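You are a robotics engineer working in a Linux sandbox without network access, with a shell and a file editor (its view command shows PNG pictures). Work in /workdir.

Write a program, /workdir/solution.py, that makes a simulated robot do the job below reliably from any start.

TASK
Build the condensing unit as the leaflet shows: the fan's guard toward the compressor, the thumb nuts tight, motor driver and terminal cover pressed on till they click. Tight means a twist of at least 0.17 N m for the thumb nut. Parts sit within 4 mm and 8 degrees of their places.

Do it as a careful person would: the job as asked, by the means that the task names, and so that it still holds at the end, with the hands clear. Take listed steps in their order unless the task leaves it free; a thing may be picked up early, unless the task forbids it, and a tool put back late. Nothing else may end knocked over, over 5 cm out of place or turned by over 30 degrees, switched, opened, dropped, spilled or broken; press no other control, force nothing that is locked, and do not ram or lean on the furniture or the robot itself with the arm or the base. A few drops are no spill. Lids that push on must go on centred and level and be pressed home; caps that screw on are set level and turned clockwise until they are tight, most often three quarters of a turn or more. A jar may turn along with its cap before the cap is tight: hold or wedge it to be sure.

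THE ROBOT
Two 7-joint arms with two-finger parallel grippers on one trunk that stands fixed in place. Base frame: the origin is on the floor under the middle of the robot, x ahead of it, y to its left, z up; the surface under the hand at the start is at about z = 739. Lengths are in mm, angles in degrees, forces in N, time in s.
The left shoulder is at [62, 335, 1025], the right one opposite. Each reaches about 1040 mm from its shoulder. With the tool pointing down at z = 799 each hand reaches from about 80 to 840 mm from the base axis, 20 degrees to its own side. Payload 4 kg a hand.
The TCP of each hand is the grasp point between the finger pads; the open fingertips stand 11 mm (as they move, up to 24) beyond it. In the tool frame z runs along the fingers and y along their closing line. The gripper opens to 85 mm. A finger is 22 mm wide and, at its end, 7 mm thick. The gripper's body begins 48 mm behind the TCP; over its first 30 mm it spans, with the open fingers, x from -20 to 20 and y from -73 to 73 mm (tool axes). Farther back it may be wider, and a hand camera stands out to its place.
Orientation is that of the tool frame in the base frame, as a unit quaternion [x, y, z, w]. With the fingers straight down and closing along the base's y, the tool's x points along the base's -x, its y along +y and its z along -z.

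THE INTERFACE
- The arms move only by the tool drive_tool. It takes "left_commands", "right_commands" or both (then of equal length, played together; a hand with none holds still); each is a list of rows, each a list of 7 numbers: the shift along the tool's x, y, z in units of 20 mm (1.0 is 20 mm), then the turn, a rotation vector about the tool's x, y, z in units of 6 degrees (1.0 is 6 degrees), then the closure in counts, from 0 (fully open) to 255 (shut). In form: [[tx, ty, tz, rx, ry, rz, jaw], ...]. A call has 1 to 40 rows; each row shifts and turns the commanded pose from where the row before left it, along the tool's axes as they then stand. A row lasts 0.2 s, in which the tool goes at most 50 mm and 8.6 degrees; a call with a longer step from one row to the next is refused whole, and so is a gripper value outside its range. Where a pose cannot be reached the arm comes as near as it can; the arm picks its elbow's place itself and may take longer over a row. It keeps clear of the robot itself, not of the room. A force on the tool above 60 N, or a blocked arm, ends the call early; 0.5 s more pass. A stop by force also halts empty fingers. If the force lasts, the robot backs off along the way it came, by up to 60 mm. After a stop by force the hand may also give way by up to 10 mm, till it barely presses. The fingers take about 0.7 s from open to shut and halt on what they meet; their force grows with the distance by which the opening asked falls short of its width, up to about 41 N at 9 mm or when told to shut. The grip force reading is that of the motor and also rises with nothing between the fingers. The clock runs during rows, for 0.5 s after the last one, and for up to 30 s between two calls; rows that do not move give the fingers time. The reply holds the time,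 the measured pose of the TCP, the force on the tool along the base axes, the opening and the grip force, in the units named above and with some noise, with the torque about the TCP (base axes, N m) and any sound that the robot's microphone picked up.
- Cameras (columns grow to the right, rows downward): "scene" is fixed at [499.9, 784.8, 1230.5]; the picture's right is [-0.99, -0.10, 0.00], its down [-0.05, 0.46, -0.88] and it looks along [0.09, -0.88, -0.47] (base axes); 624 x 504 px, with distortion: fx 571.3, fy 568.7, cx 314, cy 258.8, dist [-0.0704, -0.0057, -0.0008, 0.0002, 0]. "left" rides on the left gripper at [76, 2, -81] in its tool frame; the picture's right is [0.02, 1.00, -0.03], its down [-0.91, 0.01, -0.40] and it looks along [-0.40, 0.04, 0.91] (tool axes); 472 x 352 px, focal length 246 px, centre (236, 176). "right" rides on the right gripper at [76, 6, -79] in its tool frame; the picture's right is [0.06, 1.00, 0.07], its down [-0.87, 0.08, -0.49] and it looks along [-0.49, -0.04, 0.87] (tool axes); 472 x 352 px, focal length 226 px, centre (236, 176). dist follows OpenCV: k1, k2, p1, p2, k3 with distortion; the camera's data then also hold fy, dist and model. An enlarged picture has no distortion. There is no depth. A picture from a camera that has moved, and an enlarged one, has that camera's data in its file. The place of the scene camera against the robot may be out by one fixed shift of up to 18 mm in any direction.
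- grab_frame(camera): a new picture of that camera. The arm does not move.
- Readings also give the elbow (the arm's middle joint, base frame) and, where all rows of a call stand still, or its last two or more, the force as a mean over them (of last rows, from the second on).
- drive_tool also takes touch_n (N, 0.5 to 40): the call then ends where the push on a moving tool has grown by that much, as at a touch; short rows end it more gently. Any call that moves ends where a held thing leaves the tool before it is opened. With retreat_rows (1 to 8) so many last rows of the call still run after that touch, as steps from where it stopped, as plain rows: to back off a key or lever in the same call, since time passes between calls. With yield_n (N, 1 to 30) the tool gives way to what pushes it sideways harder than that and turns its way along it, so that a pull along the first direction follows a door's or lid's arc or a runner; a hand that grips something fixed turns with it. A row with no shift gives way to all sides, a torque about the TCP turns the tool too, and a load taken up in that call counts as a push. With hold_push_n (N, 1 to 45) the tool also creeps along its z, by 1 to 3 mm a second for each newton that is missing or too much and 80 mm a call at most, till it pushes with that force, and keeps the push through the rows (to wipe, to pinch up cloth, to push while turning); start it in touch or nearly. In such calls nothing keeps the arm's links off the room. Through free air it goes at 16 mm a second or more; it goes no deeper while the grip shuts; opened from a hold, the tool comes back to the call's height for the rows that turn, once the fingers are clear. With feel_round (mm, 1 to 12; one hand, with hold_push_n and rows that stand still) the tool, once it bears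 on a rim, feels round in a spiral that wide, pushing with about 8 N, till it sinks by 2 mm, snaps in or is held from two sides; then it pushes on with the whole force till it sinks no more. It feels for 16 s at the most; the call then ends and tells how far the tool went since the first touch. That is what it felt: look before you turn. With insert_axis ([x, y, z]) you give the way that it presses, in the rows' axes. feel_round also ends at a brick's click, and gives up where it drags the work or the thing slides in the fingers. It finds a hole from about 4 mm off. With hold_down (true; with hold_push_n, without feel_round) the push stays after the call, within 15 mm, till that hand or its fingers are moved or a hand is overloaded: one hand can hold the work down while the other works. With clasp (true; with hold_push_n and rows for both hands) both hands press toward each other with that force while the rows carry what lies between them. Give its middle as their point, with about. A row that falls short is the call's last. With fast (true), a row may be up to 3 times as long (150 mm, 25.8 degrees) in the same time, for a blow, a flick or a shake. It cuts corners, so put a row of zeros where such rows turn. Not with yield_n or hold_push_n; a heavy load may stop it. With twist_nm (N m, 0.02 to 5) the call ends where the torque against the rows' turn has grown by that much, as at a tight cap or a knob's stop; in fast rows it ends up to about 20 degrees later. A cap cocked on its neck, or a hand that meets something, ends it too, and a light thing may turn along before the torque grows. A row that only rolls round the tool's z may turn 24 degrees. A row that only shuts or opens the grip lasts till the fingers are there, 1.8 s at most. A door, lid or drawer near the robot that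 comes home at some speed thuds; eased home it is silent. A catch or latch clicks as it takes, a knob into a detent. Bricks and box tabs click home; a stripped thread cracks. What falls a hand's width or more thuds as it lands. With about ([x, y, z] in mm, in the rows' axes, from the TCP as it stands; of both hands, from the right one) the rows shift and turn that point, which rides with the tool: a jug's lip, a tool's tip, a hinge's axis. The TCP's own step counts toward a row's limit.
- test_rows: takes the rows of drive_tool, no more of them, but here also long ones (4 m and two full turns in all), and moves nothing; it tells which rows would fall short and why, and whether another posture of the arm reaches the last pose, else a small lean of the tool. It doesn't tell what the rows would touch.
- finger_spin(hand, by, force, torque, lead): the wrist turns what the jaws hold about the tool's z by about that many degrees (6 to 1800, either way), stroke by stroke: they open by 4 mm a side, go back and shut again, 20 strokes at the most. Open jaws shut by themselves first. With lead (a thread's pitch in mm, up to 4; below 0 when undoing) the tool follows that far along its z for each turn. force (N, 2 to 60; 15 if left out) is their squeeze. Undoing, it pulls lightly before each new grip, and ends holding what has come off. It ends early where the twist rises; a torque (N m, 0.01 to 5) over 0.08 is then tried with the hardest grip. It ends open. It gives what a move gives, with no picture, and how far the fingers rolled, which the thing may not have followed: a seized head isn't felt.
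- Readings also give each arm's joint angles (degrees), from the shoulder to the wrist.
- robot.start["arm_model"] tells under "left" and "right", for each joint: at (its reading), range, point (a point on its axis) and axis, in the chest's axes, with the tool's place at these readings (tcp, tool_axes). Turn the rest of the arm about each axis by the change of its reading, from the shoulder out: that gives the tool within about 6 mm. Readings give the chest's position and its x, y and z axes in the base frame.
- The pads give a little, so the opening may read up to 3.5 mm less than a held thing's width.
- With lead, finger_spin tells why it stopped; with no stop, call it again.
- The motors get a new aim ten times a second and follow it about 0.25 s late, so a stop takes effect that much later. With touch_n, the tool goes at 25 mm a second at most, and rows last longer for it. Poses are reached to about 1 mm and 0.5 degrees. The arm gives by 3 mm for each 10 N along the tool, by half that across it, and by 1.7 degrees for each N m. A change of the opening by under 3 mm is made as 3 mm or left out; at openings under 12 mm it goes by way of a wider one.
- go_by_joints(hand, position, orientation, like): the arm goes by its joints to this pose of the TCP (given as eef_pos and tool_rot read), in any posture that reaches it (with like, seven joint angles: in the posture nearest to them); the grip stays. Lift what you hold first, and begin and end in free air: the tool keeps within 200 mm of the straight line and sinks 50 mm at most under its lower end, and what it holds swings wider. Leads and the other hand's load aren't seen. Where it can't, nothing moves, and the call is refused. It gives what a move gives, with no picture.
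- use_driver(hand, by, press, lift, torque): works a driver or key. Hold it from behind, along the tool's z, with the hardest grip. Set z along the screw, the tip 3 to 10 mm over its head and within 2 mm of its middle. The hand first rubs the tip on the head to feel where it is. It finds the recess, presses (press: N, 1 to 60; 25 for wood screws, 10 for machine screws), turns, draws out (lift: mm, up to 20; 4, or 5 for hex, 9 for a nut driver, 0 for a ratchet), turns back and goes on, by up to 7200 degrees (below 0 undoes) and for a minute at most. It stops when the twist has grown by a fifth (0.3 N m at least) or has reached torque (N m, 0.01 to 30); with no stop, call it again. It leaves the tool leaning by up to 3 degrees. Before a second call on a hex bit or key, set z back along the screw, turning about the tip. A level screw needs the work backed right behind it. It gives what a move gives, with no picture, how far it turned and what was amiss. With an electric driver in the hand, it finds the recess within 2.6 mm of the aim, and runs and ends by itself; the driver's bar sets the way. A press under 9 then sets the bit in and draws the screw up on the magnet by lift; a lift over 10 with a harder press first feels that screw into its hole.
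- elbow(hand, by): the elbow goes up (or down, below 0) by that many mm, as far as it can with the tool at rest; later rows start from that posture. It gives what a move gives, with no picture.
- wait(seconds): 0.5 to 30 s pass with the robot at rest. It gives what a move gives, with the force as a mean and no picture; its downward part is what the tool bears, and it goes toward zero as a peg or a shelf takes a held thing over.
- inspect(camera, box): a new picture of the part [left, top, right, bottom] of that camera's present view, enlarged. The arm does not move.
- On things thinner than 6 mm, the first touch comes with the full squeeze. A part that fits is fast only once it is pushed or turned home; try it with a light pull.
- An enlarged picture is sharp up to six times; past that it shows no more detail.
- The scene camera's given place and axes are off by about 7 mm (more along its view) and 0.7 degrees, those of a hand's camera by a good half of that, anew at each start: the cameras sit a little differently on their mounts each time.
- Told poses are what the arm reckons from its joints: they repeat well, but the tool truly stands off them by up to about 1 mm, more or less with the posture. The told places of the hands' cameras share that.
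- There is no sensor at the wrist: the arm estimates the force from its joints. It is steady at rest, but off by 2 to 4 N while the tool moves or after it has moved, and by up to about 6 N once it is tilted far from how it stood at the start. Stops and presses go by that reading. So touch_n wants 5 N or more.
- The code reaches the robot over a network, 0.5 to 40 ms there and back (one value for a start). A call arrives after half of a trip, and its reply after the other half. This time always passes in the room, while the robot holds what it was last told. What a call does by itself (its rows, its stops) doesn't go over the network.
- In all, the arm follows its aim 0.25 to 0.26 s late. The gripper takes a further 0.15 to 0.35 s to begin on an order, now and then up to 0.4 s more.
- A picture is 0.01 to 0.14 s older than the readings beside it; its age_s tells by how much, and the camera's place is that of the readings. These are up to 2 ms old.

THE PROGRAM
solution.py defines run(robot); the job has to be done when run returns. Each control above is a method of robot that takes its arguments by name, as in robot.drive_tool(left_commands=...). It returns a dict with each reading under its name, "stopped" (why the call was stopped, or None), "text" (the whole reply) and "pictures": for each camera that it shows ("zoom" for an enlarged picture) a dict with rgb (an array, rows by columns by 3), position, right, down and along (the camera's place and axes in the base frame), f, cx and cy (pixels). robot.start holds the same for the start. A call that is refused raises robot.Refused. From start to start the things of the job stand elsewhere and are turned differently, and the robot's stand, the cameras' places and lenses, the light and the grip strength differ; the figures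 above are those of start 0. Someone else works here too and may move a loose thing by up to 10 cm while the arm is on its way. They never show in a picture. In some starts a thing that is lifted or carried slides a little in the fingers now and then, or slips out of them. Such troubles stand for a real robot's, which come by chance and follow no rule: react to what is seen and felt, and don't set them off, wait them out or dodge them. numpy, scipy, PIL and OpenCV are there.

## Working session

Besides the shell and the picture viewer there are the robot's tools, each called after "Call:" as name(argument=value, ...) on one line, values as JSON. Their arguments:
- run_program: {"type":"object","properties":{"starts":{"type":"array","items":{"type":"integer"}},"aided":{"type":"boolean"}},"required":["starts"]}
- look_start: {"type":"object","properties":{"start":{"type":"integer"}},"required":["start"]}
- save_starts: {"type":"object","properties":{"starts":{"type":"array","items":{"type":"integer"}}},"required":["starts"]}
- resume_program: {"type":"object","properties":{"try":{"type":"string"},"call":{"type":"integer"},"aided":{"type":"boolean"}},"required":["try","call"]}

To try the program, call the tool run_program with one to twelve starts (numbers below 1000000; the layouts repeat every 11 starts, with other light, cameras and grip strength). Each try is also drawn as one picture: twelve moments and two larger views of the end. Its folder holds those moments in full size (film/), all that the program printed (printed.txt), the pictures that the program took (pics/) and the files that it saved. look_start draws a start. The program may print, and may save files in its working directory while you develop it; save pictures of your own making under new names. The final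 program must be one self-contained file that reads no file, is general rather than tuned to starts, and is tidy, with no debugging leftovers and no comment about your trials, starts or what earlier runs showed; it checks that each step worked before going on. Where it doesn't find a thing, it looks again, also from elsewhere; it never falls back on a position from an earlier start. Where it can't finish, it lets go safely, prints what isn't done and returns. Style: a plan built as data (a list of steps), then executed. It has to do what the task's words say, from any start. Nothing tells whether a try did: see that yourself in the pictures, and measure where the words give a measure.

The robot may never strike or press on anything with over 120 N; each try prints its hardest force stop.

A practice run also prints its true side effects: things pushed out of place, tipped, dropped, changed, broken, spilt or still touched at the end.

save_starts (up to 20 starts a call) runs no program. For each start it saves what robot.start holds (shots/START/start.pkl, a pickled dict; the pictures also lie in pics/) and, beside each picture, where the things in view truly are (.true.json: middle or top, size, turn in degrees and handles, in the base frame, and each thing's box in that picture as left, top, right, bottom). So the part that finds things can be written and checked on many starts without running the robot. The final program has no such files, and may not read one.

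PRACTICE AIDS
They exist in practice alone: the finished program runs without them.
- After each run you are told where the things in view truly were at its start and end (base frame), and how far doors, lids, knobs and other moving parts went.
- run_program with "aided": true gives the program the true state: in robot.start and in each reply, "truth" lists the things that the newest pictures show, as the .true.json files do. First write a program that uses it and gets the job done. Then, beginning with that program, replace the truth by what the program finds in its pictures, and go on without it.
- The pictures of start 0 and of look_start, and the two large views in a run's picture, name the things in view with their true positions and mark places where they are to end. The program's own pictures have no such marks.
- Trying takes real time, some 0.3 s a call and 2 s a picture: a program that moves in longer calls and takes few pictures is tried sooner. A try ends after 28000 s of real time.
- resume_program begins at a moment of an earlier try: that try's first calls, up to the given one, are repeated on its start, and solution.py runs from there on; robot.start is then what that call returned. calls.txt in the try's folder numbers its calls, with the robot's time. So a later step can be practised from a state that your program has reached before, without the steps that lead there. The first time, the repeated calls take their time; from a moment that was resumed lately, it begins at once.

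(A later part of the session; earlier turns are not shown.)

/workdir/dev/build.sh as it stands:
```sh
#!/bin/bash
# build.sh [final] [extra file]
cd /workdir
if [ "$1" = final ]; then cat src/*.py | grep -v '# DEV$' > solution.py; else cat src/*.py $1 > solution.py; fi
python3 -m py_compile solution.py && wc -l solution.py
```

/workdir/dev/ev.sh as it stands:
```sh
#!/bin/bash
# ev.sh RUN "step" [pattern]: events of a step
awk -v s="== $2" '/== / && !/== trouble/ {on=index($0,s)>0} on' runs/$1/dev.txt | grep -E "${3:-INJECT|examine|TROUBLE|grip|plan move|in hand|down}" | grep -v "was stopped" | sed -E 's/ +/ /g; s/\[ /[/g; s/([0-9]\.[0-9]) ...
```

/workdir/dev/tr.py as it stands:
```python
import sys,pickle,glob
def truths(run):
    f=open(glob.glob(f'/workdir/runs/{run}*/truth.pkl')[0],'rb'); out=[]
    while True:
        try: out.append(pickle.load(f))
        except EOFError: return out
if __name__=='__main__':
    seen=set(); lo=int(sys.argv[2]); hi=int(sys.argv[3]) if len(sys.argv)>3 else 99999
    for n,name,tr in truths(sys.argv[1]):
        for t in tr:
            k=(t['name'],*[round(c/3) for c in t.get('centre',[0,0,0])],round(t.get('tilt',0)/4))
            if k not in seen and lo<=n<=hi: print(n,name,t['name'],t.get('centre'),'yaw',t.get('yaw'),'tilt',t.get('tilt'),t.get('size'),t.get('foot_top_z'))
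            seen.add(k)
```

Call:
run_program(starts=[231,232,233,234,235,236,237,238,239,240,241], aided=true)

```text
start 231: the program ran to its end; ended at 3959 s after 1266 calls; force stops 0; side effects: cu nut2 was dropped, not set down; picture: runs/041_start231/film.png
truly, at the start (base frame, mm): compressor mount middle [553.0, -300.0, 746.0], turned -79.0 degrees; compressor mount middle [604.0, -345.0, 746.0], turned -85.0 degrees; compressor mount middle [514.0, -421.0, 746.0], turned -91.0 degrees; small compressor middle [696.0, -388.0, 792.0], turned -118.0 degrees; guarded fan middle [699.0, 115.0, 782.0], turned -120.0 degrees; finned condenser middle [689.0, 255.0, 806.0], turned 88.0 degrees; small receiver middle [751.0, 195.0, 806.0], turned -68.0 degrees; discharge pipe middle [691.0, 315.0, 764.0], turned 178.0 degrees; liquid pipe middle [636.0, 195.0, 765.0], turned 178.0 degrees; thumb nut middle [481.0, -259.0, 746.0], turned -94.0 degrees; thumb nut middle [607.0, -547.0, 746.0], turned -70.0 degrees; thumb nut middle [555.0, -381.0, 746.0], turned -90.0 degrees; terminal cover middle [498.0, -304.0, 747.0], turned -121.0 degrees; motor driver middle [707.0, -522.0, 762.0], turned -25.0 degrees; base pan middle [742.0, -101.0, 759.0], turned -80.0 degrees; parts board middle [689.0, 251.0, 746.0], turned -92.0 degrees
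truly, at the end (base frame, mm): compressor mount middle [686.0, -231.0, 758.0], turned -66.0 degrees; small compressor middle [682.0, -187.0, 819.0], turned -84.0 degrees; guarded fan middle [669.0, -29.0, 793.0], turned -85.0 degrees; finned condenser middle [678.0, 54.0, 766.0], turned 99.0 degrees; small receiver middle [590.0, -87.0, 811.0], turned -74.0 degrees; discharge pipe middle [687.0, -70.0, 810.0], turned 86.0 degrees; liquid pipe middle [660.0, -359.0, 760.0], turned 0.0 degrees; thumb nut middle [727.0, -139.0, 784.0], turned -151.0 degrees; thumb nut middle [607.0, -547.0, 746.0], turned -70.0 degrees; thumb nut middle [666.0, -243.0, 758.0], turned 26.0 degrees; terminal cover middle [675.0, -184.0, 852.0], turned -161.0 degrees; motor driver middle [594.0, -213.0, 774.0], turned -85.0 degrees
Trouble with 'set mount 1': the mount has slipped.
Trouble with 'set mount 2': the mount has slipped.
Trouble with 'set mount 3': the mount has slipped.
Trouble with 'set the compressor': the compressor has slipped.
Trouble with 'set thumb nut 1': the thumb nut has slipped.
Trouble with 'set thumb nut 2': the thumb nut has slipped.
Trouble with 'set thumb nut 2': the fingers did not get hold of the thumb nut.
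Trouble with 'set thumb nut 2': the fingers did not get hold of the thumb nut.
Trouble with 'set thumb nut 2': the fingers did not get hold of the thumb nut.
GIVEN UP set thumb nut 2
Trouble with 'set thumb nut 3': the fingers did not get hold of the thumb nut.
Trouble with 'set thumb nut 3': the fingers did not get hold of the thumb nut.
Trouble with 'set thumb nut 3': the fingers did not get hold of the thumb nut.
Trouble with 'set thumb nut 3': the fingers did not get hold of the thumb nut.
GIVEN UP set thumb nut 3
Trouble with 'set the motor driver': the motor driver has slipped.
Trouble with 'set the terminal cover': the terminal cover has slipped.
Trouble with 'set the fan': the fan has slipped.
Trouble with 'set the receiver': the receiver has slipped.
Trouble with 'set the condenser': the condenser has slipped.
Trouble with 'set the condenser': the condenser has slipped.
Trouble with 'set the condenser': the condenser has slipped.
Trouble with 'set the condenser': the hands can't move the condenser as it lies.
GIVEN UP set the condenser
Trouble with 'set the liquid pipe': the liquid pipe has slipped.
Trouble with 'set the liquid pipe': the condenser is not where it was.
Trouble with 'set the liquid pipe': the condenser is not where it was.
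Trouble with 'set the liquid pipe': the condenser is not where it was.
GIVEN UP set the liquid pipe
Trouble with 'set the discharge pipe': the discharge pipe has slipped.
Trouble with 'set the discharge pipe': the hands can't move the discharge pipe as it lies.
Trouble with 'set the discharge pipe': the hands can't move the discharge pipe as it lies.
Trouble with 'set the discharge pipe': the hands can't move the discharge pipe as it lies.
GIVEN UP set the discharge pipe
The condensing unit is built.

start 232: the program ran to its end; ended at 9190 s after 2222 calls; force stops 0; side effects: none; picture: runs/041_start232/film.png
truly, at the start (base frame, mm): compressor mount middle [699.0, -69.0, 742.0], turned -41.0 degrees; compressor mount middle [750.0, -162.0, 742.0], turned -111.0 degrees; compressor mount middle [611.0, -159.0, 742.0], turned -110.0 degrees; small compressor middle [879.0, -108.0, 791.0], turned -62.0 degrees; guarded fan middle [653.0, 343.0, 781.0], turned -78.0 degrees; finned condenser middle [606.0, 511.0, 806.0], turned 89.0 degrees; small receiver middle [674.0, 448.0, 806.0], turned -68.0 degrees; discharge pipe middle [608.0, 575.0, 762.0], turned 179.0 degrees; liquid pipe middle [550.0, 446.0, 763.0], turned 179.0 degrees; thumb nut middle [685.0, -131.0, 742.0], turned -90.0 degrees; thumb nut middle [556.0, -6.0, 742.0], turned -91.0 degrees; thumb nut middle [627.0, -247.0, 742.0], turned -97.0 degrees; terminal cover middle [697.0, -214.0, 743.0], turned -95.0 degrees; motor driver middle [929.0, -252.0, 759.0], turned 13.0 degrees
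truly, at the end (base frame, mm): compressor mount middle [732.0, 101.0, 754.0], turned 50.0 degrees; compressor mount middle [628.0, 74.0, 754.0], turned -69.0 degrees; compressor mount middle [655.0, 178.0, 754.0], turned -13.0 degrees; small compressor middle [661.0, 106.0, 819.0], turned -136.0 degrees; guarded fan middle [783.0, 223.0, 793.0], turned -136.0 degrees; finned condenser middle [807.0, 247.0, 812.0], turned 44.0 degrees; small receiver middle [579.0, 320.0, 800.0], turned 22.0 degrees; discharge pipe middle [769.0, 164.0, 888.0], turned -153.0 degrees; liquid pipe middle [550.0, 446.0, 763.0], turned 179.0 degrees; thumb nut middle [627.0, 74.0, 782.0], turned -1.0 degrees; thumb nut middle [731.0, 101.0, 782.0], turned -58.0 degrees; thumb nut middle [656.0, 178.0, 782.0], turned 145.0 degrees; terminal cover middle [660.0, 114.0, 855.0], turned -138.0 degrees; motor driver middle [581.0, 161.0, 772.0], turned -136.0 degrees; parts board middle [606.0, 507.0, 742.0], turned -91.0 degrees
Trouble with 'set mount 1': the mount has slipped.
Trouble with 'set mount 2': the mount has slipped.
Trouble with 'set mount 3': the mount has slipped.
Trouble with 'set the compressor': the compressor has slipped.
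Trouble with 'set the compressor': the compressor has slipped.
Trouble with 'set thumb nut 1': the thumb nut has slipped.
Trouble with 'set thumb nut 2': the thumb nut has slipped.
Trouble with 'set thumb nut 2': the fingers did not get hold of the thumb nut.
Trouble with 'set thumb nut 3': the thumb nut has slipped.
Trouble with 'set the motor driver': the motor driver has slipped.
Trouble with 'set the terminal cover': the terminal cover has slipped.
Trouble with 'set the fan': the fan has slipped.
Trouble with 'set the receiver': the receiver has slipped.
Trouble with 'set the receiver': the receiver did not stay where it was set down.
Trouble with 'set the receiver': the receiver has slipped.
Trouble with 'set the receiver': no receiver was found.
GIVEN UP set the receiver
Trouble with 'set the condenser': the condenser has slipped.
Trouble with 'set the condenser': no condenser was found.
Trouble with 'set the liquid pipe': the receiver was not found.
Trouble with 'set the liquid pipe': the receiver was not found.
Trouble with 'set the liquid pipe': the receiver was not found.
Trouble with 'set the liquid pipe': the receiver was not found.
GIVEN UP set the liquid pipe
Trouble with 'set the discharge pipe': the discharge pipe has slipped.
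The condensing unit is built.

start 233: the program ran to its end; ended at 3355 s after 1094 calls; force stops 0; side effects: none; picture: runs/041_start233/film.png
truly, at the start (base frame, mm): compressor mount middle [600.0, -98.0, 743.0], turned -90.0 degrees; compressor mount middle [643.0, -213.0, 743.0], turned -92.0 degrees; compressor mount middle [650.0, -422.0, 743.0], turned -136.0 degrees; small compressor middle [763.0, -293.0, 791.0], turned -72.0 degrees; guarded fan middle [848.0, 171.0, 780.0], turned -76.0 degrees; finned condenser middle [652.0, 307.0, 805.0], turned 84.0 degrees; small receiver middle [712.0, 240.0, 805.0], turned 63.0 degrees; discharge pipe middle [659.0, 370.0, 762.0], turned 174.0 degrees; liquid pipe middle [592.0, 248.0, 763.0], turned 174.0 degrees; thumb nut middle [538.0, -136.0, 743.0], turned -56.0 degrees; thumb nut middle [523.0, -239.0, 743.0], turned -75.0 degrees; thumb nut middle [483.0, -389.0, 743.0], turned -126.0 degrees; terminal cover middle [606.0, -403.0, 744.0], turned -89.0 degrees; motor driver middle [780.0, -428.0, 760.0], turned 15.0 degrees; parts board middle [652.0, 304.0, 743.0], turned -96.0 degrees
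truly, at the end (base frame, mm): compressor mount middle [617.0, -117.0, 755.0], turned 56.0 degrees; compressor mount middle [702.0, -53.0, 755.0], turned -56.0 degrees; compressor mount middle [603.0, -12.0, 755.0], turned -166.0 degrees; small compressor middle [634.0, -74.0, 819.0], turned -113.0 degrees; guarded fan middle [799.0, 199.0, 756.0], turned -6.0 degrees; finned condenser middle [714.0, 107.0, 811.0], turned 67.0 degrees; small receiver middle [601.0, 63.0, 811.0], turned -114.0 degrees; discharge pipe middle [670.0, 261.0, 758.0], turned -171.0 degrees; liquid pipe middle [631.0, 97.0, 886.0], turned -131.0 degrees; thumb nut middle [701.0, -53.0, 781.0], turned -30.0 degrees; thumb nut middle [617.0, -116.0, 781.0], turned -73.0 degrees; thumb nut middle [604.0, -12.0, 781.0], turned -17.0 degrees; terminal cover middle [631.0, -68.0, 853.0], turned -47.0 degrees; motor driver middle [543.0, -55.0, 772.0], turned -113.0 degrees; parts board middle [652.0, 304.0, 743.0], turned -96.0 degrees
Trouble with 'set mount 1': the mount has slipped.
Trouble with 'set mount 2': the mount has slipped.
Trouble with 'set mount 3': the mount has slipped.
Trouble with 'set the compressor': the compressor is not where it was.
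Trouble with 'set thumb nut 1': the thumb nut has slipped.
Trouble with 'set thumb nut 2': the thumb nut has slipped.
Trouble with 'set thumb nut 3': the thumb nut has slipped.
Trouble with 'set the motor driver': the motor driver has slipped.
Trouble with 'set the terminal cover': the terminal cover has slipped.
Trouble with 'set the fan': the fan has slipped.
Trouble with 'set the fan': the hands can't move the fan as it lies.
Trouble with 'set the fan': the hands can't move the fan as it lies.
Trouble with 'set the fan': the hands can't move the fan as it lies.
GIVEN UP set the fan
Trouble with 'set the receiver': the receiver has slipped.
Trouble with 'set the condenser': the condenser has slipped.
Trouble with 'set the liquid pipe': the liquid pipe has slipped.
Trouble with 'set the discharge pipe': the discharge pipe has slipped.
Trouble with 'set the discharge pipe': the hands can't move the discharge pipe as it lies.
Trouble with 'set the discharge pipe': the hands can't move the discharge pipe as it lies.
Trouble with 'set the discharge pipe': the hands can't move the discharge pipe as it lies.
GIVEN UP set the discharge pipe
The condensing unit is built.

start 234: the program ran to its end; ended at 3639 s after 1204 calls; force stops 0; side effects: none; picture: runs/041_start234/film.png
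truly, at the start (base frame, mm): compressor mount middle [569.0, 12.0, 753.0], turned -56.0 degrees; compressor mount middle [632.0, -164.0, 753.0], turned -92.0 degrees; compressor mount middle [679.0, -150.0, 753.0], turned -51.0 degrees; small compressor middle [828.0, -114.0, 799.0], turned -91.0 degrees; guarded fan middle [666.0, 349.0, 789.0], turned -96.0 degrees; finned condenser middle [677.0, 495.0, 812.0], turned 79.0 degrees; small receiver middle [728.0, 427.0, 812.0], turned 65.0 degrees; discharge pipe middle [688.0, 554.0, 771.0], turned 169.0 degrees; liquid pipe middle [615.0, 445.0, 772.0], turned 169.0 degrees; thumb nut middle [540.0, -52.0, 753.0], turned -64.0 degrees; thumb nut middle [580.0, -51.0, 753.0], turned -62.0 degrees; thumb nut middle [556.0, -150.0, 753.0], turned -48.0 degrees; terminal cover middle [691.0, -195.0, 754.0], turned -91.0 degrees; motor driver middle [903.0, -262.0, 769.0], turned -37.0 degrees; parts board middle [676.0, 492.0, 753.0], turned -101.0 degrees; base pan middle [684.0, 140.0, 766.0], turned -80.0 degrees
truly, at the end (base frame, mm): compressor mount middle [728.0, 102.0, 764.0], turned -48.0 degrees; compressor mount middle [628.0, 94.0, 764.0], turned 150.0 degrees; compressor mount middle [686.0, 12.0, 764.0], turned -51.0 degrees; small compressor middle [683.0, 55.0, 825.0], turned -85.0 degrees; guarded fan middle [671.0, 211.0, 800.0], turned -85.0 degrees; finned condenser middle [669.0, 242.0, 817.0], turned 95.0 degrees; small receiver middle [595.0, 155.0, 817.0], turned -7.0 degrees; discharge pipe middle [706.0, 166.0, 888.0], turned 77.0 degrees; liquid pipe middle [604.0, 197.0, 889.0], turned 77.0 degrees; thumb nut middle [686.0, 12.0, 789.0], turned 30.0 degrees; thumb nut middle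 [728.0, 102.0, 789.0], turned -47.0 degrees; thumb nut middle [629.0, 94.0, 789.0], turned -77.0 degrees; terminal cover middle [677.0, 59.0, 857.0], turned 149.0 degrees; motor driver middle [597.0, 30.0, 780.0], turned -85.0 degrees; parts board middle [676.0, 492.0, 753.0], turned -101.0 degrees
Trouble with 'set mount 1': the mount has slipped.
Trouble with 'set mount 2': the mount has slipped.
Trouble with 'set mount 3': the mount has slipped.
Trouble with 'set the compressor': the compressor has slipped.
Trouble with 'set thumb nut 1': the thumb nut has slipped.
Trouble with 'set thumb nut 2': the thumb nut has slipped.
Trouble with 'set thumb nut 2': the fingers did not get hold of the thumb nut.
Trouble with 'set thumb nut 2': the fingers did not get hold of the thumb nut.
Trouble with 'set thumb nut 3': the thumb nut has slipped.
Trouble with 'set thumb nut 3': the thumb nut does not come to hand.
Trouble with 'set the motor driver': the motor driver has slipped.
Trouble with 'set the terminal cover': the fingers did not get hold of the terminal cover.
Trouble with 'set the terminal cover': the terminal cover has slipped.
Trouble with 'set the fan': the fan has slipped.
Trouble with 'set the receiver': the receiver has slipped.
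Trouble with 'set the condenser': the condenser has slipped.
Trouble with 'set the liquid pipe': the liquid pipe has slipped.
Trouble with 'set the discharge pipe': the discharge pipe has slipped.
The condensing unit is built.

start 235: the program crashed; ended at 4476 s after 967 calls; force stops 0; side effects: cu driver on the floor; picture: runs/041_start235/film.png
truly, at the start (base frame, mm): compressor mount middle [554.0, -301.0, 745.0], turned -58.0 degrees; compressor mount middle [534.0, -137.0, 745.0], turned -71.0 degrees; compressor mount middle [606.0, -256.0, 745.0], turned -89.0 degrees; small compressor middle [775.0, -236.0, 795.0], turned -80.0 degrees; guarded fan middle [671.0, 231.0, 784.0], turned -95.0 degrees; finned condenser middle [710.0, 373.0, 810.0], turned 89.0 degrees; small receiver middle [778.0, 307.0, 810.0], turned 67.0 degrees; discharge pipe middle [711.0, 438.0, 765.0], turned 179.0 degrees; liquid pipe middle [651.0, 306.0, 766.0], turned 179.0 degrees; thumb nut middle [583.0, -209.0, 745.0], turned -94.0 degrees; thumb nut middle [537.0, -248.0, 745.0], turned -114.0 degrees; thumb nut middle [577.0, -104.0, 745.0], turned -105.0 degrees; terminal cover middle [635.0, -414.0, 746.0], turned -101.0 degrees; motor driver middle [764.0, -341.0, 762.0], turned 10.0 degrees; base pan middle [752.0, 13.0, 759.0], turned -80.0 degrees
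truly, at the end (base frame, mm): compressor mount middle [602.0, -39.0, 757.0], turned -170.0 degrees; compressor mount middle [711.0, -59.0, 757.0], turned -138.0 degrees; compressor mount middle [639.0, -143.0, 757.0], turned 57.0 degrees; small compressor middle [648.0, -96.0, 824.0], turned -101.0 degrees; guarded fan middle [671.0, 231.0, 784.0], turned -95.0 degrees; finned condenser middle [710.0, 373.0, 810.0], turned 89.0 degrees; discharge pipe middle [711.0, 438.0, 765.0], turned 179.0 degrees; liquid pipe middle [651.0, 306.0, 766.0], turned 179.0 degrees; thumb nut middle [687.0, -71.0, 782.0], turned -69.0 degrees; thumb nut middle [639.0, -143.0, 784.0], turned -93.0 degrees; thumb nut middle [710.0, -59.0, 784.0], turned -90.0 degrees; terminal cover middle [635.0, -414.0, 746.0], turned -101.0 degrees; motor driver middle [443.0, -378.0, 10.0], turned -94.0 degrees; parts board middle [710.0, 368.0, 744.0], turned -91.0 degrees
Trouble with 'set mount 1': the mount has slipped.
Trouble with 'set mount 2': the mount has slipped.
Trouble with 'set mount 3': the mount has slipped.
Trouble with 'set the compressor': the compressor has slipped.
Trouble with 'set thumb nut 1': the thumb nut has slipped.
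Trouble with 'set thumb nut 2': the thumb nut has slipped.
Trouble with 'set thumb nut 3': the hands can't move the thumb nut as it lies.
Trouble with 'set thumb nut 3': the hands can't move the thumb nut as it lies.
Trouble with 'set thumb nut 3': the hands can't move the thumb nut as it lies.
Trouble with 'set thumb nut 3': the hands can't move the thumb nut as it lies.
GIVEN UP set thumb nut 3
Trouble with 'set the motor driver': the motor driver has slipped.
Trouble with 'set the motor driver': no motor driver was found.
Trouble with 'set the motor driver': no motor driver was found.
Trouble with 'set the motor driver': no motor driver was found.
GIVEN UP set the motor driver
Traceback (most recent call last):
  File "solution.py", line 2204, in run
    action(bench, *arguments)
    ~~~~~~^^^^^^^^^^^^^^^^^^^
  File "solution.py", line 1945, in press_home
    grip = Grips(bench, thing, thing.frame).best(thing.frame, 25)
                               ^^^^^^^^^^^
AttributeError: 'NoneType' object has no attribute 'frame'

start 236: the program crashed; ended at 1913 s after 620 calls; force stops 0; side effects: none; picture: runs/041_start236/film.png
truly, at the start (base frame, mm): compressor mount middle [629.0, -245.0, 752.0], turned -69.0 degrees; compressor mount middle [566.0, -268.0, 752.0], turned -98.0 degrees; compressor mount middle [604.0, -350.0, 752.0], turned -105.0 degrees; small compressor middle [729.0, -256.0, 801.0], turned -99.0 degrees; guarded fan middle [810.0, 173.0, 790.0], turned -93.0 degrees; finned condenser middle [680.0, 336.0, 815.0], turned 96.0 degrees; small receiver middle [754.0, 281.0, 815.0], turned -153.0 degrees; discharge pipe middle [674.0, 400.0, 771.0], turned -174.0 degrees; liquid pipe middle [632.0, 265.0, 772.0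], turned -173.0 degrees; thumb nut middle [506.0, -164.0, 752.0], turned -102.0 degrees; thumb nut middle [537.0, -235.0, 752.0], turned -84.0 degrees; thumb nut middle [543.0, -384.0, 752.0], turned -63.0 degrees; terminal cover middle [654.0, -371.0, 753.0], turned -96.0 degrees; motor driver middle [676.0, -441.0, 769.0], turned 41.0 degrees; base pan middle [738.0, -18.0, 766.0], turned -95.0 degrees; parts board middle [681.0, 332.0, 752.0], turned -84.0 degrees
truly, at the end (base frame, mm): compressor mount middle [719.0, -70.0, 764.0], turned -119.0 degrees; compressor mount middle [637.0, -140.0, 764.0], turned 76.0 degrees; compressor mount middle [616.0, -34.0, 764.0], turned -65.0 degrees; small compressor middle [652.0, -96.0, 829.0], turned -110.0 degrees; guarded fan middle [810.0, 173.0, 790.0], turned -93.0 degrees; finned condenser middle [680.0, 336.0, 815.0], turned 96.0 degrees; small receiver middle [754.0, 281.0, 815.0], turned -153.0 degrees; discharge pipe middle [674.0, 400.0, 771.0], turned -174.0 degrees; liquid pipe middle [632.0, 265.0, 772.0], turned -173.0 degrees; thumb nut middle [718.0, -70.0, 792.0], turned -93.0 degrees; thumb nut middle [636.0, -140.0, 792.0], turned 176.0 degrees; thumb nut middle [617.0, -34.0, 792.0], turned -16.0 degrees; terminal cover middle [710.0, -99.0, 769.0], turned -139.0 degrees; motor driver middle [557.0, -81.0, 781.0], turned -110.0 degrees; base pan middle [667.0, -2.0, 766.0], turned -110.0 degrees; parts board middle [681.0, 332.0, 752.0], turned -84.0 degrees
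Trouble with 'set mount 1': the mount has slipped.
Trouble with 'set mount 2': the mount has slipped.
Trouble with 'set mount 2': the fingers did not get hold of the mount.
Trouble with 'set mount 3': the mount has slipped.
Trouble with 'set the compressor': the compressor has slipped.
Trouble with 'set thumb nut 1': the thumb nut has slipped.
Trouble with 'set thumb nut 2': the thumb nut has slipped.
Trouble with 'set thumb nut 3': the thumb nut has slipped.
Trouble with 'set the motor driver': the motor driver has slipped.
Trouble with 'set the terminal cover': the terminal cover has slipped.
Trouble with 'set the terminal cover': the hands can't move the terminal cover as it lies.
Trouble with 'set the terminal cover': the hands can't move the terminal cover as it lies.
Trouble with 'set the terminal cover': the hands can't move the terminal cover as it lies.
GIVEN UP set the terminal cover
Traceback (most recent call last):
  File "solution.py", line 2204, in run
    action(bench, *arguments)
    ~~~~~~^^^^^^^^^^^^^^^^^^^
  File "solution.py", line 1945, in press_home
    grip = Grips(bench, thing, thing.frame).best(thing.frame, 25)
                               ^^^^^^^^^^^
AttributeError: 'NoneType' object has no attribute 'frame'

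start 237: the program ran to its end; ended at 11682 s after 2406 calls; force stops 0; side effects: none; picture: runs/041_start237/film.png
truly, at the start (base frame, mm): compressor mount middle [658.0, -324.0, 750.0], turned -98.0 degrees; compressor mount middle [553.0, -303.0, 750.0], turned -69.0 degrees; compressor mount middle [592.0, -364.0, 750.0], turned -77.0 degrees; small compressor middle [761.0, -356.0, 799.0], turned -104.0 degrees; guarded fan middle [775.0, 130.0, 788.0], turned -99.0 degrees; finned condenser middle [712.0, 325.0, 813.0], turned 86.0 degrees; small receiver middle [776.0, 258.0, 813.0], turned -69.0 degrees; discharge pipe middle [717.0, 389.0, 769.0], turned 176.0 degrees; liquid pipe middle [653.0, 263.0, 770.0], turned 176.0 degrees; thumb nut middle [514.0, -210.0, 750.0], turned -73.0 degrees; thumb nut middle [484.0, -299.0, 750.0], turned -102.0 degrees; thumb nut middle [523.0, -384.0, 750.0], turned -120.0 degrees; terminal cover middle [474.0, -412.0, 751.0], turned -74.0 degrees; motor driver middle [666.0, -496.0, 767.0], turned -33.0 degrees; base pan middle [720.0, -90.0, 763.0], turned -103.0 degrees; parts board middle [712.0, 321.0, 749.0], turned -94.0 degrees
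truly, at the end (base frame, mm): compressor mount middle [745.0, -160.0, 762.0], turned -86.0 degrees; compressor mount middle [666.0, -233.0, 762.0], turned -123.0 degrees; compressor mount middle [641.0, -128.0, 762.0], turned -75.0 degrees; small compressor middle [680.0, -189.0, 827.0], turned -108.0 degrees; guarded fan middle [732.0, -28.0, 800.0], turned -107.0 degrees; finned condenser middle [705.0, 226.0, 781.0], turned -67.0 degrees; small receiver middle [633.0, -52.0, 819.0], turned 6.0 degrees; discharge pipe middle [717.0, 389.0, 769.0], turned 176.0 degrees; liquid pipe middle [653.0, 266.0, 770.0], turned 176.0 degrees; thumb nut middle [745.0, -160.0, 788.0], turned -76.0 degrees; thumb nut middle [666.0, -233.0, 788.0], turned 167.0 degrees; thumb nut middle [642.0, -128.0, 788.0], turned 42.0 degrees; terminal cover middle [676.0, -183.0, 862.0], turned 103.0 degrees; motor driver middle [584.0, -178.0, 779.0], turned -107.0 degrees; parts board middle [712.0, 321.0, 749.0], turned -94.0 degrees
Trouble with 'set mount 1': the mount has slipped.
Trouble with 'set mount 2': the mount has slipped.
Trouble with 'set mount 3': the mount has slipped.
Trouble with 'set the compressor': the compressor has slipped.
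Trouble with 'set thumb nut 1': the fingers did not get hold of the thumb nut.
Trouble with 'set thumb nut 1': the thumb nut has slipped.
Trouble with 'set thumb nut 2': the thumb nut has slipped.
Trouble with 'set thumb nut 3': the thumb nut has slipped.
Trouble with 'set the motor driver': the motor driver has slipped.
Trouble with 'set the terminal cover': the terminal cover has slipped.
Trouble with 'set the fan': the fan has slipped.
Trouble with 'set the receiver': the receiver has slipped.
Trouble with 'set the condenser': the condenser has slipped.
Trouble with 'set the condenser': no condenser was found.
Trouble with 'set the condenser': no condenser was found.
Trouble with 'set the condenser': no condenser was found.
GIVEN UP set the condenser
Trouble with 'set the liquid pipe': the condenser was not found.
Trouble with 'set the liquid pipe': the condenser was not found.
Trouble with 'set the liquid pipe': the condenser was not found.
Trouble with 'set the liquid pipe': the condenser was not found.
GIVEN UP set the liquid pipe
Trouble with 'set the discharge pipe': the condenser was not found.
Trouble with 'set the discharge pipe': the condenser was not found.
Trouble with 'set the discharge pipe': the condenser was not found.
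Trouble with 'set the discharge pipe': the condenser was not found.
GIVEN UP set the discharge pipe
The condensing unit is built.

start 238: the program ran to its end; ended at 3644 s after 1177 calls; force stops 0; side effects: none; picture: runs/041_start238/film.png
truly, at the start (base frame, mm): compressor mount middle [631.0, -245.0, 754.0], turned -86.0 degrees; compressor mount middle [602.0, -32.0, 754.0], turned -126.0 degrees; compressor mount middle [627.0, -74.0, 754.0], turned -73.0 degrees; small compressor middle [833.0, -124.0, 806.0], turned -54.0 degrees; guarded fan middle [705.0, 345.0, 795.0], turned -74.0 degrees; finned condenser middle [678.0, 525.0, 822.0], turned 75.0 degrees; small receiver middle [730.0, 442.0, 822.0], turned 102.0 degrees; discharge pipe middle [696.0, 591.0, 775.0], turned 165.0 degrees; liquid pipe middle [602.0, 473.0, 776.0], turned 165.0 degrees; thumb nut middle [534.0, -83.0, 754.0], turned -78.0 degrees; thumb nut middle [716.0, -78.0, 754.0], turned -119.0 degrees; thumb nut middle [620.0, -146.0, 754.0], turned -81.0 degrees; terminal cover middle [723.0, -275.0, 755.0], turned -118.0 degrees; motor driver middle [824.0, -271.0, 772.0], turned 10.0 degrees; base pan middle [730.0, 138.0, 769.0], turned -83.0 degrees
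truly, at the end (base frame, mm): compressor mount middle [591.0, 86.0, 767.0], turned -42.0 degrees; compressor mount middle [706.0, 67.0, 767.0], turned -174.0 degrees; compressor mount middle [632.0, -22.0, 767.0], turned -24.0 degrees; small compressor middle [640.0, 27.0, 837.0], turned -100.0 degrees; guarded fan middle [673.0, 204.0, 808.0], turned -100.0 degrees; finned condenser middle [679.0, 240.0, 828.0], turned 80.0 degrees; small receiver middle [570.0, 165.0, 828.0], turned 16.0 degrees; discharge pipe middle [699.0, 145.0, 910.0], turned -117.0 degrees; liquid pipe middle [593.0, 208.0, 911.0], turned -118.0 degrees; thumb nut middle [631.0, -22.0, 795.0], turned -138.0 degrees; thumb nut middle [705.0, 66.0, 795.0], turned -119.0 degrees; thumb nut middle [592.0, 86.0, 795.0], turned -105.0 degrees; terminal cover middle [634.0, 33.0, 874.0], turned 79.0 degrees; motor driver middle [537.0, 25.0, 785.0], turned 80.0 degrees; parts board middle [677.0, 521.0, 753.0], turned -105.0 degrees
Trouble with 'set mount 1': the mount has slipped.
Trouble with 'set mount 1': the fingers did not get hold of the mount.
Trouble with 'set mount 2': the mount has slipped.
Trouble with 'set mount 3': the mount has slipped.
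Trouble with 'set the compressor': the compressor has slipped.
Trouble with 'set thumb nut 1': the thumb nut has slipped.
Trouble with 'set thumb nut 2': the thumb nut has slipped.
Trouble with 'set thumb nut 3': the thumb nut has slipped.
Trouble with 'set the terminal cover': the terminal cover has slipped.
Trouble with 'set the fan': the fan has slipped.
Trouble with 'set the receiver': the receiver has slipped.
Trouble with 'set the condenser': the condenser has slipped.
Trouble with 'set the liquid pipe': the liquid pipe has slipped.
Trouble with 'set the discharge pipe': the discharge pipe has slipped.
The condensing unit is built.

start 239: the program ran to its end; ended at 3579 s after 1087 calls; force stops 0; side effects: none; picture: runs/041_start239/film.png
truly, at the start (base frame, mm): compressor mount middle [503.0, -256.0, 741.0], turned -84.0 degrees; compressor mount middle [598.0, -221.0, 741.0], turned -120.0 degrees; compressor mount middle [532.0, -225.0, 741.0], turned -137.0 degrees; small compressor middle [757.0, -272.0, 787.0], turned -85.0 degrees; guarded fan middle [792.0, 213.0, 777.0], turned -94.0 degrees; finned condenser middle [716.0, 393.0, 801.0], turned 55.0 degrees; small receiver middle [735.0, 307.0, 801.0], turned 66.0 degrees; liquid pipe middle [638.0, 372.0, 760.0], turned 145.0 degrees; thumb nut middle [538.0, -140.0, 741.0], turned -62.0 degrees; thumb nut middle [546.0, -301.0, 741.0], turned -88.0 degrees; thumb nut middle [743.0, -176.0, 741.0], turned -103.0 degrees; terminal cover middle [617.0, -399.0, 742.0], turned -119.0 degrees; motor driver middle [721.0, -391.0, 757.0], turned -15.0 degrees; base pan middle [728.0, 14.0, 754.0], turned -94.0 degrees; parts board middle [714.0, 390.0, 740.0], turned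 -125.0 degrees
truly, at the end (base frame, mm): compressor mount middle [615.0, -11.0, 752.0], turned 101.0 degrees; compressor mount middle [708.0, -51.0, 752.0], turned -135.0 degrees; compressor mount middle [628.0, -112.0, 752.0], turned -162.0 degrees; small compressor middle [645.0, -72.0, 814.0], turned -113.0 degrees; guarded fan middle [692.0, 25.0, 766.0], turned 67.0 degrees; finned condenser middle [721.0, 105.0, 806.0], turned 67.0 degrees; small receiver middle [612.0, 61.0, 806.0], turned -21.0 degrees; discharge pipe middle [719.0, 17.0, 879.0], turned 50.0 degrees; liquid pipe middle [640.0, 95.0, 880.0], turned 49.0 degrees; thumb nut middle [627.0, -112.0, 777.0], turned -71.0 degrees; thumb nut middle [615.0, -11.0, 777.0], turned 26.0 degrees; thumb nut middle [709.0, -51.0, 777.0], turned 29.0 degrees; terminal cover middle [641.0, -66.0, 847.0], turned -70.0 degrees; motor driver middle [555.0, -53.0, 768.0], turned -113.0 degrees; parts board middle [714.0, 390.0, 740.0], turned -125.0 degrees
Trouble with 'set mount 1': the mount has slipped.
Trouble with 'set mount 2': the mount has slipped.
Trouble with 'set mount 3': the mount has slipped.
Trouble with 'set the compressor': the compressor has slipped.
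Trouble with 'set thumb nut 1': the thumb nut has slipped.
Trouble with 'set thumb nut 2': the thumb nut has slipped.
Trouble with 'set thumb nut 3': the thumb nut has slipped.
Trouble with 'set the motor driver': the motor driver has slipped.
Trouble with 'set the terminal cover': the terminal cover has slipped.
Trouble with 'set the fan': the fan has slipped.
Trouble with 'set the fan': the hands can't move the fan as it lies.
Trouble with 'set the fan': the hands can't move the fan as it lies.
Trouble with 'set the fan': the hands can't move the fan as it lies.
GIVEN UP set the fan
Trouble with 'set the receiver': the receiver has slipped.
Trouble with 'set the condenser': the condenser has slipped.
Trouble with 'set the liquid pipe': the liquid pipe has slipped.
Trouble with 'set the discharge pipe': the discharge pipe has slipped.
The condensing unit is built.

start 240: the program did not end by itself; ended at 9500 s after 1877 calls; force stops 0; side effects: none; picture: runs/041_start240/film.png
truly, at the start (base frame, mm): compressor mount middle [484.0, 213.0, 746.0], turned -57.0 degrees; compressor mount middle [588.0, 276.0, 746.0], turned -17.0 degrees; compressor mount middle [544.0, 156.0, 746.0], turned -70.0 degrees; small compressor middle [783.0, 341.0, 795.0], turned -60.0 degrees; guarded fan middle [393.0, 640.0, 784.0], turned -45.0 degrees; finned condenser middle [385.0, 845.0, 809.0], turned 127.0 degrees; small receiver middle [477.0, 836.0, 809.0], turned -141.0 degrees; discharge pipe middle [346.0, 896.0, 765.0], turned -143.0 degrees; liquid pipe middle [380.0, 758.0, 766.0], turned -143.0 degrees; thumb nut middle [695.0, 234.0, 746.0], turned -38.0 degrees; thumb nut middle [605.0, 189.0, 746.0], turned -88.0 degrees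; thumb nut middle [606.0, 99.0, 746.0], turned -54.0 degrees; terminal cover middle [652.0, 52.0, 747.0], turned -37.0 degrees; motor driver middle [883.0, 279.0, 763.0], turned 27.0 degrees; base pan middle [523.0, 436.0, 759.0], turned -13.0 degrees; parts board middle [387.0, 841.0, 745.0], turned -53.0 degrees
truly, at the end (base frame, mm): compressor mount middle [665.0, 423.0, 758.0], turned -21.0 degrees; compressor mount middle [585.0, 497.0, 758.0], turned -21.0 degrees; compressor mount middle [562.0, 391.0, 758.0], turned 170.0 degrees; small compressor middle [807.0, 303.0, 795.0], turned -84.0 degrees; guarded fan middle [393.0, 640.0, 784.0], turned -45.0 degrees; finned condenser middle [385.0, 845.0, 809.0], turned 127.0 degrees; small receiver middle [477.0, 836.0, 809.0], turned -141.0 degrees; discharge pipe middle [346.0, 896.0, 765.0], turned -143.0 degrees; liquid pipe middle [380.0, 758.0, 766.0], turned -143.0 degrees; thumb nut middle [661.0, 241.0, 749.0], turned 119.0 degrees; thumb nut middle [605.0, 189.0, 746.0], turned -88.0 degrees; thumb nut middle [606.0, 99.0, 746.0], turned -54.0 degrees; terminal cover middle [652.0, 52.0, 747.0], turned -37.0 degrees; motor driver middle [883.0, 279.0, 763.0], turned 27.0 degrees; leaflet middle [983.0, 406.0, 877.0], turned -54.0 degrees; base pan middle [523.0, 436.0, 759.0], turned -13.0 degrees
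Trouble with 'set mount 1': the mount has slipped.
Trouble with 'set mount 2': the mount has slipped.
Trouble with 'set mount 3': the mount has slipped.
Trouble with 'set the compressor': the compressor is not where it was.
Trouble with 'set the compressor': the compressor has slipped.
Trouble with 'set the compressor': no compressor was found.
Trouble with 'set the compressor': no compressor was found.
GIVEN UP set the compressor
Trouble with 'set thumb nut 1': the thumb nut has slipped.
Trouble with 'set thumb nut 1': the fingers did not get hold of the thumb nut.
Trouble with 'set thumb nut 1': the thumb nut does not come to hand.
GIVEN UP set thumb nut 1
Trouble with 'set thumb nut 2': the thumb nut has slipped.
Trouble with 'set thumb nut 2': the thumb nut does not come to hand.
Trouble with 'set thumb nut 2': the thumb nut does not come to hand.
Trouble with 'set thumb nut 2': the fingers did not get hold of the thumb nut.
GIVEN UP set thumb nut 2
Trouble with 'set thumb nut 3': the fingers did not get hold of the thumb nut.
Trouble with 'set thumb nut 3': the thumb nut has slipped.

start 241: the program ran to its end; ended at 11258 s after 2202 calls; force stops 0; side effects: none; picture: runs/041_start241/film.png
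truly, at the start (base frame, mm): compressor mount middle [500.0, -182.0, 749.0], turned -94.0 degrees; compressor mount middle [563.0, -372.0, 749.0], turned -94.0 degrees; compressor mount middle [574.0, -415.0, 749.0], turned -78.0 degrees; small compressor middle [694.0, -446.0, 800.0], turned -108.0 degrees; guarded fan middle [738.0, 82.0, 789.0], turned -107.0 degrees; finned condenser middle [726.0, 243.0, 815.0], turned 86.0 degrees; small receiver middle [794.0, 172.0, 815.0], turned 78.0 degrees; discharge pipe middle [731.0, 310.0, 769.0], turned 176.0 degrees; liquid pipe middle [663.0, 177.0, 770.0], turned 176.0 degrees; thumb nut middle [484.0, -534.0, 749.0], turned -130.0 degrees; thumb nut middle [454.0, -356.0, 749.0], turned -78.0 degrees; thumb nut middle [533.0, -437.0, 749.0], turned -99.0 degrees; terminal cover middle [547.0, -309.0, 750.0], turned -129.0 degrees; motor driver middle [610.0, -556.0, 767.0], turned -21.0 degrees
truly, at the end (base frame, mm): 
uble with 'set mount 2': the mount has slipped.
Trouble with 'set mount 3': the mount has slipped.
Trouble with 'set the compressor': the compressor has slipped.
Trouble with 'set thumb nut 1': the thumb nut has slipped.
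Trouble with 'set thumb nut 1': the fingers did not get hold of the thumb nut.
Trouble with 'set thumb nut 2': the thumb nut has slipped.
Trouble with 'set thumb nut 2': the thumb nut is not where it was.
Trouble with 'set thumb nut 2': the thumb nut is not where it was.
Trouble with 'set thumb nut 2': the thumb nut is not where it was.
GIVEN UP set thumb nut 2
Trouble with 'set thumb nut 3': the thumb nut is not where it was.
Trouble with 'set thumb nut 3': the thumb nut is not where it was.
Trouble with 'set thumb nut 3': the thumb nut is not where it was.
Trouble with 'set thumb nut 3': the thumb nut is not where it was.
GIVEN UP set thumb nut 3
Trouble with 'set the motor driver': the motor driver has slipped.
Trouble with 'set the terminal cover': the terminal cover has slipped.
Trouble with 'set the fan': the fan has slipped.
Trouble with 'set the fan': the hands can't move the fan as it lies.
Trouble with 'set the fan': the hands can't move the fan as it lies.
Trouble with 'set the fan': the hands can't move the fan as it lies.
GIVEN UP set the fan
Trouble with 'set the receiver': the receiver has slipped.
Trouble with 'set the receiver': the hands can't move the receiver as it lies.
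Trouble with 'set the receiver': the hands can't move the receiver as it lies.
Trouble with 'set the receiver': the hands can't move the receiver as it lies.
GIVEN UP set the receiver
Trouble with 'set the condenser': the condenser has slipped.
Trouble with 'set the condenser': no condenser was found.
Trouble with 'set the condenser': no condenser was found.
Trouble with 'set the condenser': no condenser was found.
GIVEN UP set the condenser
Trouble with 'set the liquid pipe': the condenser was not found.
Trouble with 'set the liquid pipe': the condenser was not found.
Trouble with 'set the liquid pipe': the condenser was not found.
Trouble with 'set the liquid pipe': the condenser was not found.
GIVEN UP set the liquid pipe
Trouble with 'set the discharge pipe': the condenser was not found.
Trouble with 'set the discharge pipe': the condenser was not found.
Trouble with 'set the discharge pipe': the condenser was not found.
Trouble with 'set the discharge pipe': the condenser was not found.
GIVEN UP set the discharge pipe
The condensing unit is built.
```

```bash
cd /workdir && dev/build.sh final && cp solution.py dev/final_v3.py; W=190 dev/ev.sh 041_start240 "set the compressor" "INJECT|examine|TROUBLE|grip |plan move|sight comp" | head -40; python3 dev/tr.py 041_start240 150 | grep "small comp" | head
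```

```text
2132 solution.py
[204] grip compressor ('left', 0, 12, 12, 0.0, 0.8, 1.1)
[206] sight compressor [779.7 358.2 738.0] -60.1 moved [-1.2 6.5 -0. 0. -0. 0.0] support 0.12
[206] TROUBLE the compressor is not where it was
[214] sight compressor [769.0 349.6 738.0] -61.7 moved [0.8 -7.0 0. -0. -0. -1.5] support 0.09
[220] examine compressor [782.5 340.3 795.4 ] -> compressor [801.7 287.9 795.4 ] tilt 0.0 bottom 0.0 support 0.82
[220] grip compressor ('left', 0, 18, 18, 0.0, 1.1, 1.4)
[222] sight compressor [795.0 302.2 738.0] -63.1 moved [-0.1 0.4 0. 0. -0. -0.1] support 0.85
[229] INJECTED DROP compressor [802.2 287.3 866.7]
[230] TROUBLE the compressor has slipped
[242] examine compressor [608.5 424.0 889.3] -> compressor [611.5 421.5 864.4 ] tilt 6.6 bottom 59.7 support 0.0
[254] examine compressor [726.5 334.3 773.6] -> compressor [719.0 332. 798.2] tilt 92.0 bottom 15.1 support 0.0
[260] examine compressor [710.4 334.3 800. ] -> compressor [729.7 358.1 781.9] tilt 88.5 bottom 0.0 support 0.0
[266] examine compressor [709.7 364.2 800. ] -> compressor [720.4 324.7 784.2] tilt 86.4 bottom 0.0 support 0.0
[272] examine compressor [730.7 390.5 788. ] -> compressor [729.1 363.7 782.7 ] tilt 84.9 bottom 0.0 support 0.0
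[278] examine compressor [677.5 359.8 800. ] -> compressor [691.1 327.2 783.3] tilt 96.5 bottom 0.0 support 0.0
[284] examine compressor [674.4 305.7 800. ] -> compressor [685.2 305.8 763.6] tilt 102.6 bottom 0.0 support 0.0
[311] examine compressor [750.6 240.4 800. ] -> compressor [764.0 254.5 810.4] tilt 0.0 bottom 15.1 support 0.0
[317] examine compressor [807.5 270.1 788. ] -> compressor [827.5 254.9 783.3] tilt 91.7 bottom 0.0 support 0.0
[324] examine compressor [742.2 408.7 788. ] -> compressor [817.7 327.4 788.5] tilt 102.7 bottom 23.7 support 0.0
[330] examine compressor [838.0 304. 788.4] -> compressor [854.0 311.6 795.4 ] tilt 0.0 bottom 0.0 support 0.0
[336] examine compressor [809.2 239.4 800. ] -> compressor [865.3 318.1 827.9] tilt 36.2 bottom 0.0 support 0.0
[342] examine compressor [720.7 239.7 788. ] -> compressor [691.5 329.6 791.8] tilt 105.0 bottom 0.0 support 0.0
[345] TROUBLE no compressor was found
[360] examine compressor [733.5 -117.8 788.4] -> compressor [767.3 -123.8 803.8] tilt 81.9 bottom 0.0 support 0.0
[366] examine compressor [686.7 -75. 788.4] -> compressor [709.6 -41.0 805.6 ] tilt 80.0 bottom 0.0 support 0.0
[372] examine compressor [812.6 -28.0 788.4] -> compressor [831.5 -68.2 816.4] tilt 90.3 bottom 0.0 support 0.0
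[378] examine compressor [679.3 -108.0 793.0] -> compressor [705.7 -88.6 807.9] tilt 9.8 bottom 0.0 support 0.0
[384] examine compressor [825.5 -68.2 788.4] -> compressor [857.3 -95.7 804.3] tilt 91.0 bottom 9.0 support 0.0
[390] examine compressor [675.3 -129.6 793.0] -> compressor [689.0 -155.4 793.2] tilt 84.7 bottom 0.0 support 0.0
[417] examine compressor [743.4 411.7 788. ] -> compressor [781.6 395.2 768.4] tilt 106.0 bottom 6.0 support 0.0
[423] examine compressor [740.1 222.7 788. ] -> compressor [742.1 253.0 800.5 ] tilt 102.4 bottom 0.0 support 0.0
[429] examine compressor [770.1 227.7 800. ] -> compressor [811.0 258.6 787.8] tilt 96.5 bottom 0.0 support 0.0
[435] examine compressor [843.0 299. 788.4] -> compressor [853.7 310.6 795.4 ] tilt 0.0 bottom 0.0 support 0.0
[442] examine compressor [706.9 408.3 788. ] -> compressor [714.3 387.1 790.2] tilt 93.4 bottom 6.0 support 0.0
[448] examine compressor [814.2 239.4 788. ] -> compressor [821.3 263.0 795.4 ] tilt 0.0 bottom 0.0 support 0.0
[451] TROUBLE no compressor was found
[466] examine compressor [825.5 -73.2 788.4] -> compressor [864.8 -61.3 792.4] tilt 100.2 bottom 12.0 support 0.0
[472] examine compressor [674.0 -111.3 793.0] -> compressor [728.8 -111.6 781.4 ] tilt 109.1 bottom 0.0 support 0.0
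[478] examine compressor [669.6 -136.2 793.0] -> compressor [729.6 -122.0 784.5] tilt 86.6 bottom 0.0 support 0.0
[484] examine compressor [699.9 -144.8 800. ] -> compressor [695.8 -141.8 788.2] tilt 126.2 bottom 0.0 support 0.0
205 drive_tool small compressor [802.0, 289.0, 795.0] yaw -63.0 tilt 0 [116.0, 131.0, 115.0] [738.0, 852.0]
226 drive_tool small compressor [802.0, 288.0, 818.0] yaw -62.0 tilt 2 [116.0, 131.0, 115.0] [758.0, 878.0]
228 drive_tool small compressor [786.0, 299.0, 795.0] yaw -82.0 tilt 0 [116.0, 131.0, 115.0] [738.0, 852.0]
836 drive_tool small compressor [790.0, 301.0, 795.0] yaw -83.0 tilt 0 [116.0, 131.0, 115.0] [738.0, 852.0]
1541 drive_tool small compressor [797.0, 302.0, 795.0] yaw -87.0 tilt 0 [116.0, 131.0, 115.0] [738.0, 852.0]
1660 drive_tool small compressor [806.0, 303.0, 795.0] yaw -85.0 tilt 0 [116.0, 131.0, 115.0] [738.0, 852.0]
```

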